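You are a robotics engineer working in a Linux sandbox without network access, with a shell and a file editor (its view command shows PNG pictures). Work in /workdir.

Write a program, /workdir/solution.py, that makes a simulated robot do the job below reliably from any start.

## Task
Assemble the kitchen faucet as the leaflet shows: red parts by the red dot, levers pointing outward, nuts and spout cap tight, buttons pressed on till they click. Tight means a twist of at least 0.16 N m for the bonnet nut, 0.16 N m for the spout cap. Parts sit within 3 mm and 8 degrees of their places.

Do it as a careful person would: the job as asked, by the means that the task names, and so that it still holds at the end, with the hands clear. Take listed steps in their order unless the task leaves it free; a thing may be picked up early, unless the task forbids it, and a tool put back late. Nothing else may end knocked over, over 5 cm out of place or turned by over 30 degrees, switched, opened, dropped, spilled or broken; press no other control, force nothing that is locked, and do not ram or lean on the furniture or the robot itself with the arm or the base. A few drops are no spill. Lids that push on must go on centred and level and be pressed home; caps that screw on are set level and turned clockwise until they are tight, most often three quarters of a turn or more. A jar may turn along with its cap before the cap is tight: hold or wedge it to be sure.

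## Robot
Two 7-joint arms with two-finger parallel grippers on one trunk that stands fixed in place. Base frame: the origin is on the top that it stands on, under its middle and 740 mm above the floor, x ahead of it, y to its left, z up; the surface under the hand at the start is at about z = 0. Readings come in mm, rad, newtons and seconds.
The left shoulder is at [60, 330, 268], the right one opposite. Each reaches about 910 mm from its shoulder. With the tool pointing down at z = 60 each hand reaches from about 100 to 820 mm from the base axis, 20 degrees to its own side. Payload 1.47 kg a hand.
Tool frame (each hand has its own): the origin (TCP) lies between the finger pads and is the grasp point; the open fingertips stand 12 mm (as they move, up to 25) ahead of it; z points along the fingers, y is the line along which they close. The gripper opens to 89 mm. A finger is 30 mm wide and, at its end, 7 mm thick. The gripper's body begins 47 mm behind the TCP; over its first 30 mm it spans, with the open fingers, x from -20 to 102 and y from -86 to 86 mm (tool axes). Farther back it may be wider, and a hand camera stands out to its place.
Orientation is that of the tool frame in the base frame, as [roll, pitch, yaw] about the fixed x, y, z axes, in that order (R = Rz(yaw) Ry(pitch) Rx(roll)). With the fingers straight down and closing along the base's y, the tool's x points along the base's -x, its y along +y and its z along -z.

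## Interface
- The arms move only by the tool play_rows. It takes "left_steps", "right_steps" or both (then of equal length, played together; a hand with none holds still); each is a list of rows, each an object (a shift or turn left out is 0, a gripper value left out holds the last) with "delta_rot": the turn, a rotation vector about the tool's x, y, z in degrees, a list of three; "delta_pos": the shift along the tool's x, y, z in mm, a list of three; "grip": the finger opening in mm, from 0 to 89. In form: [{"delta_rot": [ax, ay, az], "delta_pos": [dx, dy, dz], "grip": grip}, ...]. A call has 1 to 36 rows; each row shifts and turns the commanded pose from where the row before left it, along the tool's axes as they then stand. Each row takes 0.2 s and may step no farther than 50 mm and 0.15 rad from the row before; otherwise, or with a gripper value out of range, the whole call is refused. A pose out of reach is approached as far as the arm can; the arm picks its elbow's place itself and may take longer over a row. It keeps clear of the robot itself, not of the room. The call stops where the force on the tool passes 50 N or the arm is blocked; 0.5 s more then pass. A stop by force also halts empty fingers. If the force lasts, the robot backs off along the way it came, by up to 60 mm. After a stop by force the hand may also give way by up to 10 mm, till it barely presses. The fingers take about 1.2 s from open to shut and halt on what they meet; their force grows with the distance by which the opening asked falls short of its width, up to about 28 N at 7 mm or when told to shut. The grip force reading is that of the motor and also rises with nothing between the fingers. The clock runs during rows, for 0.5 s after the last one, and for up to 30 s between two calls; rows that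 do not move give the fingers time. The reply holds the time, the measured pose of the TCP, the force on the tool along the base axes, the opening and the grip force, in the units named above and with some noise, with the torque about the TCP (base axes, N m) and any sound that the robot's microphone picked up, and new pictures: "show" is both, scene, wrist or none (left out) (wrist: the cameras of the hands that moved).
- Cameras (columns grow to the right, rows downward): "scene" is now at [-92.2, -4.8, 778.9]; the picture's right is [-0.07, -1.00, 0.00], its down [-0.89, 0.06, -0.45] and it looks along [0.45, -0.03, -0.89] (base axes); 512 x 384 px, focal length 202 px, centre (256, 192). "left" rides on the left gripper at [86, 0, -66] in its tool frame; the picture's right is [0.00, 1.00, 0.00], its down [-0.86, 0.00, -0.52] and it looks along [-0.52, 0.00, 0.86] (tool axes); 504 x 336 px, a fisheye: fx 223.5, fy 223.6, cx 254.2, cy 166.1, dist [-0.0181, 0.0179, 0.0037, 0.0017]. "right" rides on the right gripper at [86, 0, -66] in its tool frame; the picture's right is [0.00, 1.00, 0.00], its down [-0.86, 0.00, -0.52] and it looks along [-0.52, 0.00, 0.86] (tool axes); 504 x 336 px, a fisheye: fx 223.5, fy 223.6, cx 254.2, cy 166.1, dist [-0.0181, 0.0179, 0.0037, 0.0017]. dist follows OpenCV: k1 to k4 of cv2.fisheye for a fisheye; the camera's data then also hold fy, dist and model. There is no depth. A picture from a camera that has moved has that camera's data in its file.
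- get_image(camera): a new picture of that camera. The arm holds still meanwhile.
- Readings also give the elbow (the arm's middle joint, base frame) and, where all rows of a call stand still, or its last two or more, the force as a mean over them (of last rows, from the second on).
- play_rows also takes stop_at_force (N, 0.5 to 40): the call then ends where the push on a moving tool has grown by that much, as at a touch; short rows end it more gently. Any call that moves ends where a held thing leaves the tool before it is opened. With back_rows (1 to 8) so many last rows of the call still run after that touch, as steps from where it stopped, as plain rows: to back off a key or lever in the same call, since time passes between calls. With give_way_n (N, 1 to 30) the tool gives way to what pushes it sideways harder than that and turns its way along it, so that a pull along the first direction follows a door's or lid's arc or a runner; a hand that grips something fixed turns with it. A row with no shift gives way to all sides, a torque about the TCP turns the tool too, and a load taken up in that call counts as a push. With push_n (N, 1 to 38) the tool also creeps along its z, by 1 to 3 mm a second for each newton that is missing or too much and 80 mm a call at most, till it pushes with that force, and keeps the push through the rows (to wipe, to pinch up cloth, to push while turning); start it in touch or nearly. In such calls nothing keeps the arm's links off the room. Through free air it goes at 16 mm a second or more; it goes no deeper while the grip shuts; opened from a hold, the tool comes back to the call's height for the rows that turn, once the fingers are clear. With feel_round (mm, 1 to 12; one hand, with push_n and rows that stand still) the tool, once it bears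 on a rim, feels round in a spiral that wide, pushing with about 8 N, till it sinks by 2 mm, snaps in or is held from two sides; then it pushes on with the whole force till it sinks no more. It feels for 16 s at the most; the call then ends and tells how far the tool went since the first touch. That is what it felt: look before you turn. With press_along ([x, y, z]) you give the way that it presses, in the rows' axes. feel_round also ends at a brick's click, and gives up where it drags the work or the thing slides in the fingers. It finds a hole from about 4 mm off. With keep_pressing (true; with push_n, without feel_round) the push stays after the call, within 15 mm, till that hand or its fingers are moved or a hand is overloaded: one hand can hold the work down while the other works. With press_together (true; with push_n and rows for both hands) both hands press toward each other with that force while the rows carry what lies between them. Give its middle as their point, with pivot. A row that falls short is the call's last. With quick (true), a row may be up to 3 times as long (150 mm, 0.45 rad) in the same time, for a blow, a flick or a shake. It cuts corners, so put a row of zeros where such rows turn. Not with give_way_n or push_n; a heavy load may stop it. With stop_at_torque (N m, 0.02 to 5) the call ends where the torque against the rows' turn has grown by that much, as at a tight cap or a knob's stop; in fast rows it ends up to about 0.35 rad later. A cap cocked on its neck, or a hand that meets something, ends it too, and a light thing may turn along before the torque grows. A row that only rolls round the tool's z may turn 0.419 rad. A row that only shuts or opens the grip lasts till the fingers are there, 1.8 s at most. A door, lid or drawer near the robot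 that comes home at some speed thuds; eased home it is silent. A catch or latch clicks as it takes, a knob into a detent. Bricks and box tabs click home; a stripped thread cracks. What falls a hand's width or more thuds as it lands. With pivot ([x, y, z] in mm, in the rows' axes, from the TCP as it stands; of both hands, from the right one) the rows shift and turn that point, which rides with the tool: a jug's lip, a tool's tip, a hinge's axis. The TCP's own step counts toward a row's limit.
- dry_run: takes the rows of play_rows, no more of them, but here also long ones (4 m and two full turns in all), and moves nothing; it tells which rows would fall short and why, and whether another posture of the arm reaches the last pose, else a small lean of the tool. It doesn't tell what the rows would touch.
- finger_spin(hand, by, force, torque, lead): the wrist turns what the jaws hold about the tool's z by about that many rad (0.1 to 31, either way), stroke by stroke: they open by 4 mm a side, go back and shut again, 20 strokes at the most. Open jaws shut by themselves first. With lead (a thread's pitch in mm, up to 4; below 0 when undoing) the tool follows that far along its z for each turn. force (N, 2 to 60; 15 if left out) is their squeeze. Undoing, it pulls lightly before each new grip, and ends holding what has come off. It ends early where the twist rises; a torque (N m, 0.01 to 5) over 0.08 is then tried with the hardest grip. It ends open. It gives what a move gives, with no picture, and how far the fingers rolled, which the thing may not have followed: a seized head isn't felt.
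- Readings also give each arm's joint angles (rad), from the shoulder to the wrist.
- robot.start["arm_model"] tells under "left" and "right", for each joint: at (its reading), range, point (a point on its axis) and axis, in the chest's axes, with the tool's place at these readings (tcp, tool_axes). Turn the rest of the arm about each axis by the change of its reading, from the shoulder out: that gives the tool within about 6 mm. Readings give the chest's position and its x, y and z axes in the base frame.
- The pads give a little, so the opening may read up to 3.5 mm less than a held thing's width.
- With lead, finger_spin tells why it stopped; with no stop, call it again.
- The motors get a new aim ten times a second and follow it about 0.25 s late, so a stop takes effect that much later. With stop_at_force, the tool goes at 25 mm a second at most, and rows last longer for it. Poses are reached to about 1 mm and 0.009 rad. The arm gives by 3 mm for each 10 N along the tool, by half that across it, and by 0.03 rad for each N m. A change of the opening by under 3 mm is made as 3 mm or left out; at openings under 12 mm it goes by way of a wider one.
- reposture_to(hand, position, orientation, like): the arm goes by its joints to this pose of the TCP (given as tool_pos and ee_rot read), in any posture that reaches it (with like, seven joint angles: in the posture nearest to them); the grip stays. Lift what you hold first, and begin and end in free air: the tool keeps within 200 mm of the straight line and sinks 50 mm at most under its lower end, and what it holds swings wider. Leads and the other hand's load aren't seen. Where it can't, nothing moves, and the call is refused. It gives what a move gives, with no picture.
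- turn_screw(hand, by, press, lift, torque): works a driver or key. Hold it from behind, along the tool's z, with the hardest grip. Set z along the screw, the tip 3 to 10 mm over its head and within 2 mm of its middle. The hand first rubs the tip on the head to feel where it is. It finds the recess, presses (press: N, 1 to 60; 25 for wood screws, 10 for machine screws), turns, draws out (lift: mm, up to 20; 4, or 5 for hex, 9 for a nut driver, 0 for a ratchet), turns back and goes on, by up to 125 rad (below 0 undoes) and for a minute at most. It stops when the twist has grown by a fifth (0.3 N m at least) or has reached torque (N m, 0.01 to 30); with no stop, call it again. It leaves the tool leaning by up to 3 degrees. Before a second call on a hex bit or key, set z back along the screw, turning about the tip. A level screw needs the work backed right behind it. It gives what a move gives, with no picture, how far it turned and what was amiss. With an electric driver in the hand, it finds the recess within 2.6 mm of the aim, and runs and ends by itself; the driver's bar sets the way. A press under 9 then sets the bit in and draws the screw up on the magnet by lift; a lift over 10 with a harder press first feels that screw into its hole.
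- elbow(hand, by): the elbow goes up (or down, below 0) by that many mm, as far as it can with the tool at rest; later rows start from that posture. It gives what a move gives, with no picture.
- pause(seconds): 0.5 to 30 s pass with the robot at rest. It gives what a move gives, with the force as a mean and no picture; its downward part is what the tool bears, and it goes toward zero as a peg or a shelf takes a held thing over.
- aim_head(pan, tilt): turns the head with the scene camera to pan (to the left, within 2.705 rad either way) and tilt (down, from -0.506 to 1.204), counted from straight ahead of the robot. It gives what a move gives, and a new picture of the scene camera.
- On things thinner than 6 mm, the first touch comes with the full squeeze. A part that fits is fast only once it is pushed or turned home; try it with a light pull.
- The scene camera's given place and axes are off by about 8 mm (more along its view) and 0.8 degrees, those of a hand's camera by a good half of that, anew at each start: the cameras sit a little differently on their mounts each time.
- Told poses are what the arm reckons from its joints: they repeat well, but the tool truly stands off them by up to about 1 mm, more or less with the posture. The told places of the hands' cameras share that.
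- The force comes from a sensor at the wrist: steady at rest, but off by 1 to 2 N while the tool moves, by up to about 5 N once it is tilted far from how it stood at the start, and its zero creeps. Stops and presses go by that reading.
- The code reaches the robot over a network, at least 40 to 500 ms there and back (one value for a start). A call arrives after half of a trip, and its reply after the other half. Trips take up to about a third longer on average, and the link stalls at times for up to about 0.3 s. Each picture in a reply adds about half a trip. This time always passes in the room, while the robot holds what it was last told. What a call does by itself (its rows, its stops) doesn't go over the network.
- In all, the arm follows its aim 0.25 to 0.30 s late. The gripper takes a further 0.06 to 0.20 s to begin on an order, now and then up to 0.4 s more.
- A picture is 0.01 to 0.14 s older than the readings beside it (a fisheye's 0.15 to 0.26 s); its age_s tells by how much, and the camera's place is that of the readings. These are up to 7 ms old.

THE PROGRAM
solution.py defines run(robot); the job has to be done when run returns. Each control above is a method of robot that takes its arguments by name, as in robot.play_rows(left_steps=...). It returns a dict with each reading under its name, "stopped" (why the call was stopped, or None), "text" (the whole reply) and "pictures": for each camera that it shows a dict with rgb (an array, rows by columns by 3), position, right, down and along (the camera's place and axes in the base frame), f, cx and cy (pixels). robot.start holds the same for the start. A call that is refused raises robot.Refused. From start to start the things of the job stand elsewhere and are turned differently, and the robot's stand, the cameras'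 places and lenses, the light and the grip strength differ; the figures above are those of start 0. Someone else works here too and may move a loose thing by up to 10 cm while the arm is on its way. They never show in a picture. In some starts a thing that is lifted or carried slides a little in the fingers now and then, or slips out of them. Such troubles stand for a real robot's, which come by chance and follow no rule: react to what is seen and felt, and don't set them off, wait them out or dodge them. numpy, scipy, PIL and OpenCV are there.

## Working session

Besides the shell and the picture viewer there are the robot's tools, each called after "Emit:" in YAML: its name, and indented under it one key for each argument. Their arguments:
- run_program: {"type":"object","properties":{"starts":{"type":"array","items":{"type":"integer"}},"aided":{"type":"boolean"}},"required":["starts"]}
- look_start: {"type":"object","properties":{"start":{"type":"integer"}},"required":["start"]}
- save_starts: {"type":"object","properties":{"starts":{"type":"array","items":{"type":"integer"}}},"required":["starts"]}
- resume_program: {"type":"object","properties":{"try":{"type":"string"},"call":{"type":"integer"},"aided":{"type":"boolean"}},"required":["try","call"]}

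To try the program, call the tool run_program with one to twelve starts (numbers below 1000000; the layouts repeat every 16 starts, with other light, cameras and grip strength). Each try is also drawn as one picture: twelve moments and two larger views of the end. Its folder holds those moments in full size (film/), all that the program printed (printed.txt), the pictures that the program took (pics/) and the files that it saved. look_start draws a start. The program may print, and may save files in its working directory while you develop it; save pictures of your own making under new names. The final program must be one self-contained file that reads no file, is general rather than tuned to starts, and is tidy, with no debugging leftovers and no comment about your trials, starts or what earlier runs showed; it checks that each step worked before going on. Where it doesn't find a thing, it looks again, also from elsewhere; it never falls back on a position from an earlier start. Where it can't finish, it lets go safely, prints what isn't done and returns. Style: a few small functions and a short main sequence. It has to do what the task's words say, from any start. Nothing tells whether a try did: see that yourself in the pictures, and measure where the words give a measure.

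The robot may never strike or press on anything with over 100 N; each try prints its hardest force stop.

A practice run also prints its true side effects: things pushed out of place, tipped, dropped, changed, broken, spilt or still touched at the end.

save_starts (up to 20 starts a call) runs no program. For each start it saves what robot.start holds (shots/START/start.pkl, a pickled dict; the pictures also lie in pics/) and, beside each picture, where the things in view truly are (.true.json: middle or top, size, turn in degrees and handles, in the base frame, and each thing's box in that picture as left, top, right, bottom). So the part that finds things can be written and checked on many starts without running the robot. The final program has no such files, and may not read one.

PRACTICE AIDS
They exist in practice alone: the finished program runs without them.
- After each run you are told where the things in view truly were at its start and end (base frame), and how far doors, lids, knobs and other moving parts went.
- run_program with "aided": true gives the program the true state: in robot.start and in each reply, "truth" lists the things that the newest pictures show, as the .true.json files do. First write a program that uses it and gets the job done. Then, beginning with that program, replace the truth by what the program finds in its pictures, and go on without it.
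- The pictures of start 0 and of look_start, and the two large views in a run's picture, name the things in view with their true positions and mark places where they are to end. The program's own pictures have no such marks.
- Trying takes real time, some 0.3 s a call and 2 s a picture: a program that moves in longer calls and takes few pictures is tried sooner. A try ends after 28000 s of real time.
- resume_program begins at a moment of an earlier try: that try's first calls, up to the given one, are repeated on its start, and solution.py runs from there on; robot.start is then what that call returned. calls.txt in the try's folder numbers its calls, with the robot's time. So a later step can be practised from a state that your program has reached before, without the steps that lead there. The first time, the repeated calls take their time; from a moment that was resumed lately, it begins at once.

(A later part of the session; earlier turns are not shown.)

```bash
cd /workdir; awk '/FIT nut/{f=1} f' runs/028_start2013/log.txt | awk '/#21[0-9] |#22[0-9] /{g=1} g' | grep -E "^#(23[5-9]|2[4-9][0-9]|3[0-3][0-9]) |dry|=|!!" | sed -E 's/F=\[.*\] Tz=[-0-9.]+//; s/ +/ /g' | cut -c1-250 | awk 'NR<95' | grep -v "look 1"; echo; grep -E "^#(54[5-9]|55[0-9]) " runs/028_start2012/log.txt | cut -c1-200;  dev/sm 028 2012 "FIT nut after call 5[5-9]" "FIT bell" 200 | head -8
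```

```text
#210 t=488 L regrip>release>grip 1 p=[299.5 2. 110.4] yaw=171 g=48.4 
#211 t=491 L screw>regrip>roll 11 p=[299.9 1.7 111.3] yaw=52 g=48.4 
#212 t=492 L screw>regrip>move 1 p=[299.9 1.7 111.2] yaw=51 g=48.4 
#213 t=494 L close_on>squeeze>grip 1 p=[300.1 1.6 111.3] yaw=51 g=34.1 
#214 t=497 L fit>screw>roll 11 {'stop_at_torque': 0.1} p=[300.6 2.1 110.4] yaw=171 g=34.1 
#215 t=499 L regrip>release>grip 1 p=[300.6 2.2 110.3] yaw=171 g=48.4 
#216 t=502 L screw>regrip>roll 11 p=[299.7 2. 109.9] yaw=52 g=48.4 
#217 t=502 L screw>regrip>move 1 p=[299.8 1.9 109.9] yaw=51 g=48.4 
#218 t=504 L close_on>squeeze>grip 1 p=[299.9 1.7 109.9] yaw=51 g=34.1 
#219 t=508 L fit>screw>roll 11 {'stop_at_torque': 0.1} p=[300.6 1.8 109.1] yaw=171 g=34.1 
#220 t=509 L regrip>release>grip 1 p=[299.9 0.9 109.1] yaw=171 g=48.4 
#221 t=512 L screw>regrip>roll 11 p=[299.6 1.1 108.7] yaw=52 g=48.4 
#222 t=513 L screw>regrip>move 1 p=[299.8 2.2 108.7] yaw=51 g=48.4 
#223 t=515 L close_on>squeeze>grip 1 p=[300.2 1.8 108.9] yaw=51 g=34.1 
#224 t=516 L fit>screw>roll 3 {'stop_at_torque': 0.1} p=[300.2 1.8 108.7] yaw=0 g=34.1 
#225 t=517 L regrip>release>grip 1 p=[299.1 2. 108.5] yaw=0 g=48.4 
#226 t=518 L screw>regrip>roll 3 p=[300. 2. 108.5] yaw=61 g=48.4 
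#227 t=519 L screw>regrip>move 1 p=[299.3 2.2 108.4] yaw=60 g=48.4 
#228 t=521 L close_on>squeeze>grip 1 p=[300.2 1.5 108.8] yaw=60 g=34.1 
#229 t=536 L persist>fit>screw finger_spin {'by': 4.0, 'force': 60, 'torque': 0.25, 'lead': 1.6} p=[300.4 1.8 108.3] yaw=-30 g=51.7 fingers rolled: 1.484 | strokes: 3 | stopped: the twist at the wrist rose to the torque asked for
#230 t=537 L screw>press>move 1 p=[299.3 1.8 124.7] yaw=-30 g=51.7 
#231 t=539 L screw>press>grip 1 p=[299.4 1.7 124.8] yaw=-30 g=20.5 
#232 t=542 L screw>press>move 14 {'stop_at_force': 4} p=[299.7 1.2 115.6] yaw=-30 g=20.5 stopped in row 14 (left hand): the force on the tool changed by as much as was asked; the commanded pose now lies on the row's line, as far along as the tool got
#233 t=543 L screw>press>move 1 p=[299.7 1.7 125.1] yaw=-30 g=20.5 
 = press [0.0s] height -0.3
#234 t=544 L inspect>release>grip 1 p=[299.6 1.6 124.8] yaw=-30 g=34.3 
#235 t=546 L fit>inspect>move 3 p=[299.2 2.7 166.5] yaw=-30 g=34.3 
#236 t=547 L fit>inspect>grip 1 p=[299.3 2.6 166.5] yaw=-30 g=70.4 
 = inspect [0.2s] off seat [ 0. -0. -0.1 0. 0. -1.7] merit 0.68 nut at [300.2 2.6 82.6] yaw -2 lean 0 truth [300.0, 2.0, 83.0] yaw -121.0 tilt 0 err [ 0.2 0.6 -0.4]
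 = fit [33.9s] 
======== FIT nut after call 237
 = obstacle [0.1s] None
#239 t=556 L clear_way_for>park>retreat 33 p=[ 89.8 697.1 339.8] yaw=85 g=70.4 
#241 t=561 R approach>unwind>retreat 19 p=[ 429.1 -330.5 380.3] yaw=0 g=88.9 
#242 t=562 R approach>unwind>reposture reposture_to {'position': [430.0, -330.0, 380.0], 'orientation': [3.141592653589793, 2.220446049250313e-16, -2.220446049250313e-16], 'like': [0, -0.4, 0, 2, 0, 1.5, 0]} p=[ 430.2 -329.7 380.3] yaw=0 g=88.9 
 = unwind [0.0s] True right
 #243 dry r take>approach>reaches: 'right hand would fall short: row 17, 18, 19, 20 (row 17: the arm would meet the other arm; short by 25.0 mm and 0.07 rad; another posture of the arm reaches the last pose)'
 = unwind [0.0s] False right
 #245 dry r plan>route>reaches: 'right hand would fall short: row 23 (row 23: the arm would meet the other arm; short by 19.0 mm and 0.0 rad; another posture of the arm reaches the last pose)'
 #246 dry r plan>route>reaches: 'right hand would fall short: row 23 (row 23: the arm would meet the other arm; short by 4.0 mm and 0.0 rad; another posture of the arm reaches the last pose)'
#248 t=569 R take>approach>travel 30 p=[ 86.2 113.7 95.1] yaw=42 g=51.9 
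 = approach [0.2s] right square True handle 0 open 52.1 polar [ 86.6 444.8 27.2 0. 0. 135.8] part in tool [ 0. 0. 27.2] lean 0
!! the nut is not where it was
#250 t=572 R persist>let_go>move 4 p=[ 85.9 114.1 140.8] yaw=42 g=51.9 
======== FIT nut after call 250
#252 t=578 R travel>unwind>retreat 26 p=[ 430.7 -330.8 379.7] yaw=0 g=51.9 
#253 t=579 R travel>unwind>reposture reposture_to {'position': [430.0, -330.0, 380.0], 'orientation': [3.141592653589793, 2.220446049250313e-16, -2.220446049250313e-16], 'like': [0, -0.4, 0, 2, 0, 1.5, 0]} p=[ 429.6 -329.5 379.9] yaw=0 g=51.9 
 = unwind [0.0s] True right
#255 t=583 R clear_way_for>park>retreat 18 p=[ 92.9 -700.3 338.9] yaw=-85 g=51.9 
#257 t=592 L look_around>overlook>travel 36 p=[ 84. 129.8 266.8] yaw=-83 g=88.4 
#258 t=593 L look_around>overlook>travel 2 p=[ 84.1 130.4 196.2] yaw=-83 g=88.4 
#261 t=603 L clear_way_for>park>retreat 36 p=[ 93.1 697.9 341.5] yaw=85 g=88.4 
#262 t=605 L clear_way_for>park>retreat 2 p=[ 91.8 697.9 341.2] yaw=85 g=88.4 
#264 t=613 R look_around>peek>travel 36 p=[ 86.3 114.7 339.3] yaw=-23 g=88.9 
#265 t=616 R look_around>peek>travel 7 p=[ 87. 114. 130.] yaw=-23 g=88.9 
#268 t=621 R look_around>peek>travel 18 p=[ 86.4 113.1 129.9] yaw=87 g=88.9 
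#271 t=626 R look_around>peek>travel 18 p=[ 86.9 113.2 130.2] yaw=-163 g=88.9 
 = search [36.7s] nut [-73.4 -46. ] [246.6 274. ] views 4
 = obstacle [0.5s] None
 #273 dry r retreat>route>reaches: 'right hand would fall short: row 3, 4, 5, 6, 7 (row 3: the arm would meet the other arm; short by 64.0 mm and 0.0 rad; another posture of the arm reaches the last pose)'
 #274 dry r retreat>route>reaches: 'right hand would fall short: row 2, 3, 4, 5, 6, 7 (row 2: the arm would meet the other arm; short by 6.0 mm and 0.0 rad; another posture of the arm reaches the last pose)'
 #275 dry r retreat>route>reaches: 'right hand would fall short: row 3, 4, 5, 6, 7 (row 3: the arm would meet the other arm; short by 74.0 mm and 0.0 rad; another posture of the arm reaches the last pose)'
#276 t=660 R clear_way_for>park>retreat 36 p=[ 86.2 113.4 241.9] yaw=-163 g=88.9 right hand out of reach, approached as far as the arm can: row 4 (row 4: the arm would meet the other arm; short by 38.0 mm and 0.0 rad)
#277 t=660 R clear_way_for>park>retreat 4 p=[ 86. 113.4 241.9] yaw=-163 g=88.9 right hand out of reach, approached as far as the arm can: row 1 (row 1: the arm would meet the other arm; short by 31.0 mm and 0.14 rad)
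#279 t=665 L approach>unwind>retreat 18 p=[430.6 329.2 379.4] yaw=0 g=88.4 
!! it found no way there; nothing moved
======== FIT nut after call 279
 #280 dry r retreat>route>reaches: 'right hand would fall short: row 1, 2, 3, 4, 5 (row 1: the arm would meet the other arm; short by 50.0 mm and 0.0 rad; another posture of the arm reaches the last pose)'
 #281 dry r retreat>route>reaches: 'right hand would fall short: row 1, 2, 3, 4, 5, 6 (row 1: the arm would meet the other arm; short by 17.0 mm and 0.0 rad; another posture of the arm reaches the last pose)'
 #282 dry r retreat>route>reaches: 'right hand would fall short: row 1, 2, 3, 4 (row 1: the arm would meet the other arm; short by 60.0 mm and 0.0 rad; another posture of the arm reaches the last pose)'
#283 t=666 R clear_way_for>park>retreat 36 p=[ 86.5 113.6 256.8] yaw=-163 g=88.9 right hand out of reach, approached as far as the arm can: row 1 (row 1: the arm would meet the other arm; short by 18.0 mm and 0.0 rad)
#284 t=667 R clear_way_for>park>retreat 3 p=[ 86.5 113.5 256.7] yaw=-163 g=88.9 right hand out of reach, approached as far as the arm can: row 1 (row 1: the arm would meet the other arm; short by 31.0 mm and 0.14 rad)
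 #285 dry l plan>route>reaches: 'left hand would fall short: row 3, 4, 5, 6, 7, 8, 9, 10, 11, 12, 13, 14, 15, 16, 17, 18, 19, 21, 22, 23, 24, 25 (row 3: the arm would meet the other arm; short by 31.0 mm and 0.087 rad; no clear posture reaches the la
 #286 dry l plan>route>reaches: 'left hand would fall short: row 3, 4, 5, 6, 7, 8, 9, 10, 11, 12, 13, 14, 15, 16, 17, 18, 19, 21, 22, 23, 24, 25, 26 (row 3: the arm would meet the other arm; short by 20.0 mm and 0.052 rad; no clear posture reaches th
 #287 dry l plan>route>reaches: 'left hand would fall short: row 4, 5, 6, 7, 8, 9, 10, 11, 12, 13, 14, 15, 16, 17, 18, 19, 20, 22, 23, 24, 25, 26, 27 (row 4: the arm would meet the other arm; short by 11.0 mm and 0.035 rad; no clear posture reaches t
 = unwind [0.0s] False left
 #288 dry l retreat>route>reaches: 'left hand would fall short: row 3, 4, 5, 6, 7, 8, 9, 10, 11, 12, 13, 14, 15, 16, 18 (row 3: the arm would meet the other arm; short by 38.0 mm and 0.105 rad; another posture of the arm reaches the last pose)'
#290 t=673 L clear_way_for>park>retreat 19 p=[ 93.9 699.9 339.3] yaw=85 g=88.4 
#292 t=678 R look_around>overlook>travel 22 p=[ 89.4 -62.9 197.3] yaw=84 g=88.9 
#295 t=686 R look_around>peek>travel 30 p=[ 94.9 -4.7 174.7] yaw=-26 g=88.9 
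#298 t=695 R clear_way_for>park>retreat 36 p=[ 94.1 -698.6 341.1] yaw=-85 g=88.9 
#300 t=703 L look_around>peek>travel 36 p=[ 96.1 -3.1 170.5] yaw=26 g=88.4 
 = search [17.9s] nut [ -64.8 -164.2] [255.2 155.8] views 3
 = obstacle [0.6s] None
#303 t=729 L approach>unwind>retreat 23 p=[431.8 328. 377.7] yaw=-0 g=88.4 

#545 t=1023 R fit>inspect>look 1 {'show': 'wrist'} p=[ 349.2 -301.5  157.6] yaw=0 F=[-0.6  0.1  0.4] Tz=-0.01 g=70.4 
#547 t=1029 R clear_way_for>park>retreat 23  p=[  91.5 -698.8  341.1] yaw=-85 F=[-0.4  0.2  0.4] Tz=-0.01 g=70.4 
#549 t=1033 L approach>unwind>retreat 19  p=[429.4 329.2 380. ] yaw=0 F=[1.  0.6 0. ] Tz=-0.01 g=88.9 
#550 t=1035 L approach>unwind>reposture reposture_to {'position': [430.0, 330.0, 380.0], 'orientation': [3.141592653589793, 2.220446049250313e-16, -2.220446049250313e-16], 'like': [0, -0.4, 0, 2, 0, 1
#553 t=1040 L take>approach>travel 21  p=[258.   -1.5  94.7] yaw=-79 F=[0.5 0.2 0.3] Tz=0.0 g=51.7 
#554 t=1041 L take>sight>look 1 {'show': 'wrist'} p=[258.2  -1.4  94.9] yaw=-79 F=[0.6 0.2 0.3] Tz=-0.01 g=51.7 
#555 t=1042 L fit>take>move 1  p=[259.9  -2.8  82.5] yaw=-78 F=[ 0.8 -0.1  0. ] Tz=0.0 g=51.7 
#556 t=1045 L fit>take>move 12 {'stop_at_force': 8} p=[260.   -2.5  28.1] yaw=-78 F=[0.8 0.3 0. ] Tz=0.0 g=51.7 
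#557 t=1047 L close_on>squeeze>grip 1  p=[259.9  -2.6  28.1] yaw=-78 F=[1.  0.3 0. ] Tz=0.0 g=19.6 
#558 t=1048 L let_go>release>grip 1  p=[260.   -2.6  28.1] yaw=-78 F=[0.9 0.4 0.2] Tz=0.0 g=33.7 
#559 t=1049 L persist>let_go>move 5  p=[259.5  -2.6  95.1] yaw=-78 F=[0.8 0.4 0.1] Tz=0.0 g=33.7 
======== FIT nut after call 559
 = search nut [ 100. -161.9] [420. 158.1] views 4
 94 [0.8, 1.0] nut at [215.4 -47.7 7.6] yaw 12 lean 0 truth [215.0, -48.0, 8.0] yaw -168.0 tilt 0 err [ 0.4 0.3 -0.4]
 = approach right square True handle 0 open 52.1 polar [ 61.2 322.3 27.2 -0. 0. 221. ] part in tool [ 0. 0. 27.2] lean 0
 = sight nut at [214.8 -46.8 7.6] yaw 12 lean 0 truth [215.0, -48.0, 8.0] yaw -168.0 tilt 0 err [-0.2 1.2 -0.4] merit 0.75
#580 t=1121 R close_on>squeeze>grip 1 p=[214.6 -47.5 27.1] yaw=102 F=[-0.4 0.1 0.6] Tz=0.0 g=34.1 
 = check_hold held [ 0.4 0. 26.7] lean 0.2 moved [ 0. 0.5 -0. -0.2 0. -0. ] merit 0.84 nut at [215.5 -46.4 53.3] yaw 12 lean 0 truth [215.0, -47.0, 53.0] yaw -168.0 tilt 0 err [0.5 0.6 0.3]
 = check_hold held [ 0.5 0. 26.8] lean 0.1 moved [-0. 0.2 -0. 0. 0. -0. ] merit 0.57 nut at [349.6 -98.5 143.9] yaw 60 lean 0 truth [350.0, -100.0, 144.0] yaw -120.0 tilt 0 err [-0.4 1.5 -0.1]
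```

```bash
cd /workdir; grep -A15 "= find_parts" runs/028_start2013/log.txt | cut -c1-170 | head -16; dev/sm 028 2013 "FIT nut" "FIT bell" 200 | head -40;  dev/sm 028 2011 "FIT spout" "FIT spout after call 480" 200 | tail -5
```

```text
  = find_parts [44.3s] missing []
      ring at [190.4 -55.    4.6] yaw 0 lean 0 truth [190.0, -56.0, 5.0] yaw 78.0 tilt 0 err [ 0.4  1.  -0.4]
      diverter at [404.5 -81.3  13.5] yaw 0 lean 0 truth [405.0, -82.0, 14.0] yaw -136.0 tilt 0 err [-0.5  0.7 -0.5]
      red button at [ 194.8 -342.1    6.5] yaw 0 lean 0 truth [195.0, -343.0, 6.0] yaw -12.0 tilt 0 err [-0.2  0.9  0.5]
      blue button at [ 147.8 -141.9    6.5] yaw 0 lean 0 truth [148.0, -143.0, 6.0] yaw 65.0 tilt 0 err [-0.2  1.1  0.5]
      lever at [ 475.6 -438.7    7.7] yaw -1 lean 0 truth [477.0, -439.0, 8.0] yaw 0.0 tilt 0 err [-1.4  0.3 -0.3]
      lever at [ 162.9 -244.9    7.7] yaw 41 lean 0 truth [163.0, -246.0, 8.0] yaw 41.0 tilt 0 err [-0.1  1.1 -0.3]
      nut at [87.1 -3.9  7.6] yaw -6 lean 0 truth [86.0, -5.0, 8.0] yaw 111.0 tilt 0 err [ 1.1  1.1 -0.4]
      nut at [ 86.6 114.    7.6] yaw 12 lean 0 truth [86.0, 113.0, 8.0] yaw 135.0 tilt 0 err [ 0.6  1.  -0.4]
      spout at [ 337.4 -429.1   53.6] yaw -100 lean 0 truth [338.0, -430.0, 55.0] yaw -10.0 tilt 0 err [-0.6  0.9 -1.4]
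      bell at [  53.4 -100.4   20. ] yaw -0 lean 0 truth [53.0, -101.0, 20.0] yaw 134.0 tilt 0 err [ 0.4  0.6 -0. ]
      bell at [410.5 167.9  20. ] yaw 0 lean 0 truth [410.0, 167.0, 20.0] yaw 103.0 tilt 0 err [ 0.5  0.9 -0. ]
      cap at [ 251.  -312.7   16. ] yaw 0 lean 0 truth [251.0, -314.0, 16.0] yaw 51.0 tilt 0 err [-0.   1.3 -0. ]
      red cartridge at [ 203.3 -111.5   30. ] yaw 2 lean 0 truth [203.0, -112.0, 30.0] yaw 114.0 tilt 0 err [0.3 0.5 0. ]
      blue cartridge at [183.4 315.1  30. ] yaw 0 lean 0 truth [183.0, 314.0, 30.0] yaw -27.0 tilt 0 err [0.4 1.1 0. ]
======== FIT red cartridge after call 75
======== FIT nut after call 151
 = approach left square False handle 1 open 55 polar [-84.3 336.3 30.1 -19.6 4. 258.5] part in tool [ 4.1 -0. 30.5] lean 20
 = sight nut at [86.4 -4. 7.6] yaw -9 lean 0 truth [86.0, -5.0, 8.0] yaw 111.0 tilt 0 err [ 0.4 1. -0.4] merit 0.80
#158 t=340 L close_on>squeeze>grip 1 p=[92.7 -4.8 29.8] yaw=-9 F=[ 0.8 -0.4 0.2] Tz=0.0 g=39.2 
 = check_hold held [ 4.6 -0.1 29.8] lean 20.0 moved [ 0.2 0.1 -0.1 0. -0. 0. ] merit 0.78 nut at [95.9 -4.7 50.7] yaw -9 lean 0 truth [96.0, -5.0, 51.0] yaw 111.0 tilt 0 err [-0.1 0.3 -0.3]
 = put_down nut at [95.7 -4.5 7.5] yaw -9 lean 0 truth [95.0, -5.0, 8.0] yaw 111.0 tilt 0 err [ 0.7 0.5 -0.5] foot -0.1 polar [-83. 338.1 29.5 -19.2 5.6 254.2]
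======== FIT nut after call 164
 = search nut [ -64.3 -164.5] [255.7 155.5] views 3
 98 [0.78, 0.99] nut at [ 87.4 111.8 12.8] yaw 14 lean 2 truth [86.0, 113.0, 8.0] yaw 135.0 tilt 0 err [ 1.4 -1.2 4.8]
 = approach left square True handle 0 open 52.1 polar [-82.8 220.3 32.5 -0.8 1.3 187.2] part in tool [ 0. -0. 27.2] lean 0
 = sight nut at [ 86.5 111.2 12.8] yaw 14 lean 2 truth [86.0, 113.0, 8.0] yaw 135.0 tilt 0 err [ 0.5 -1.8 4.8] merit 0.78
#188 t=446 L close_on>squeeze>grip 1 p=[ 87. 110.6 31.9] yaw=-76 F=[ 0.5 0.3 -0.4] Tz=0.01 g=34.1 
 = check_hold held [-3.5 0. 32.7] lean 0.1 moved [-0. 3.2 -5.9 0.1 -0. 0. ] merit 0.80 nut at [ 87.1 114.6 51.8] yaw 14 lean 1 truth [87.0, 113.0, 52.0] yaw 133.0 tilt 0 err [ 0.1 1.6 -0.2]
 = check_hold held [-3.5 -0. 32.7] lean 0.0 moved [ 0. 0.1 0. -0.1 0. 0. ] merit 0.63 nut at [299.7 2.5 142.1] yaw 120 lean 1 truth [300.0, 2.0, 143.0] yaw -120.0 tilt 1 err [-0.3 0.5 -0.9]
 = check_hold held [-3.5 -0. 32.7] lean 0.0 moved [ 0. -0. 0. -0. 0. 0.] merit 0.63 nut at [300.8 2.6 144.1] yaw 120 lean 0 truth [302.0, 2.0, 145.0] yaw -120.0 tilt 1 err [-1.2 0.6 -0.9]
 = lower True above goal [-0.6 -0.4 0.4]
#203 t=473 L close_on>squeeze>grip 1 p=[299.6 1.7 112.9] yaw=30 F=[ 0.7 -0.9 -0.5] Tz=0.0 g=34.1 
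#208 t=483 L close_on>squeeze>grip 1 p=[299.8 1.7 111.7] yaw=51 F=[ 0.5 -0.3 -0.5] Tz=-0.02 g=34.1 
#213 t=494 L close_on>squeeze>grip 1 p=[300.1 1.6 111.3] yaw=51 F=[ 0.8 -0.9 -0.4] Tz=-0.02 g=34.1 
#218 t=504 L close_on>squeeze>grip 1 p=[299.9 1.7 109.9] yaw=51 F=[ 1. -1. -0.7] Tz=-0.02 g=34.1 
#223 t=515 L close_on>squeeze>grip 1 p=[300.2 1.8 108.9] yaw=51 F=[ 2.2 -1.8 -0.4] Tz=0.02 g=34.1 
#228 t=521 L close_on>squeeze>grip 1 p=[300.2 1.5 108.8] yaw=60 F=[ 2.7 -1.4 -0.3] Tz=-0.01 g=34.1 
 = press height -0.3
 = inspect off seat [ 0. -0. -0.1 0. 0. -1.7] merit 0.68 nut at [300.2 2.6 82.6] yaw -2 lean 0 truth [300.0, 2.0, 83.0] yaw -121.0 tilt 0 err [ 0.2 0.6 -0.4]
>> fitted: nut
======== FIT nut after call 237
 = approach right square True handle 0 open 52.1 polar [ 86.6 444.8 27.2 0. 0. 135.8] part in tool [ 0. 0. 27.2] lean 0
!! the nut is not where it was
======== FIT nut after call 250
 = search nut [-73.4 -46. ] [246.6 274. ] views 4
 89 [0.78, 1.0] nut at [95.2 -4.2 7.6] yaw -7 lean 0 truth [95.0, -5.0, 8.0] yaw 111.0 tilt 0 err [ 0.2 0.8 -0.4]
!! it found no way there; nothing moved
======== FIT nut after call 279
 = search nut [ -64.8 -164.2] [255.2 155.8] views 3
 80 [0.78, 1.0] nut at [95.5 -4.4 7.6] yaw -5 lean 0 truth [95.0, -5.0, 8.0] yaw 111.0 tilt 0 err [ 0.5 0.6 -0.4]
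 = approach left square False handle 0 open 52.1 polar [-82.7 333.8 30.2 -19.1 -6. 107.5] part in tool [-3. -0. 31.1] lean 20
 = sight nut at [95.7 -4.8 7.6] yaw -8 lean 0 truth [95.0, -5.0, 8.0] yaw 111.0 tilt 0 err [ 0.7 0.2 -0.4] merit 0.80
#312 t=746 L close_on>squeeze>grip 1 p=[102.5 -2.5 30.3] yaw=-158 F=[ 0.7 -0.4 -0.5] Tz=-0.01 g=34.1 
 = check_hold held [-2.7 -0. 30.8] lean 20.0 moved [-0.6 -0.3 0.2 0. -0. -0. ] merit 0.52 nut at [102.8 -1. 51. ] yaw -8 lean 1 truth [103.0, -1.0, 51.0] yaw 112.0 tilt 0 err [-0.2 -0. 0. ]
 = put_down nut at [542.9 245.4 8.1] yaw 110 lean 0 truth [542.0, 245.0, 8.0] yaw -130.0 tilt 0 err [0.9 0.4 0.1] foot 0.5 polar [ -9.5 483.3 30.4 -10.3 -17.4 149.5]
 53 [0.89, 1.0] blue button at [240.1 116.2 6.5] yaw 0 lean 0 truth [239.0, 116.0, 6.0] yaw -21.0 tilt 0 err [1.1 0.2 0.5]
 = approach right square False handle 2 open 35.8 polar [-14.1 356.4 48.1 23.9 -29.6 146. ] part in tool [108.8 -5.4 65.4] lean 42
 = sight spout at [ 441.1 -437.2 28.3] yaw 118 lean 79 truth [443.0, -435.0, 22.0] yaw -132.0 tilt 79 err [-1.9 -2.2 6.3] merit 0.45
#478 t=1145 R close_on>squeeze>grip 1 p=[ 401.1 -421.4 50.6] yaw=-49 F=[-4.2 -2.1 10.7] Tz=0.2 g=0.0 
!! the fingers have no proper hold on the spout
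```

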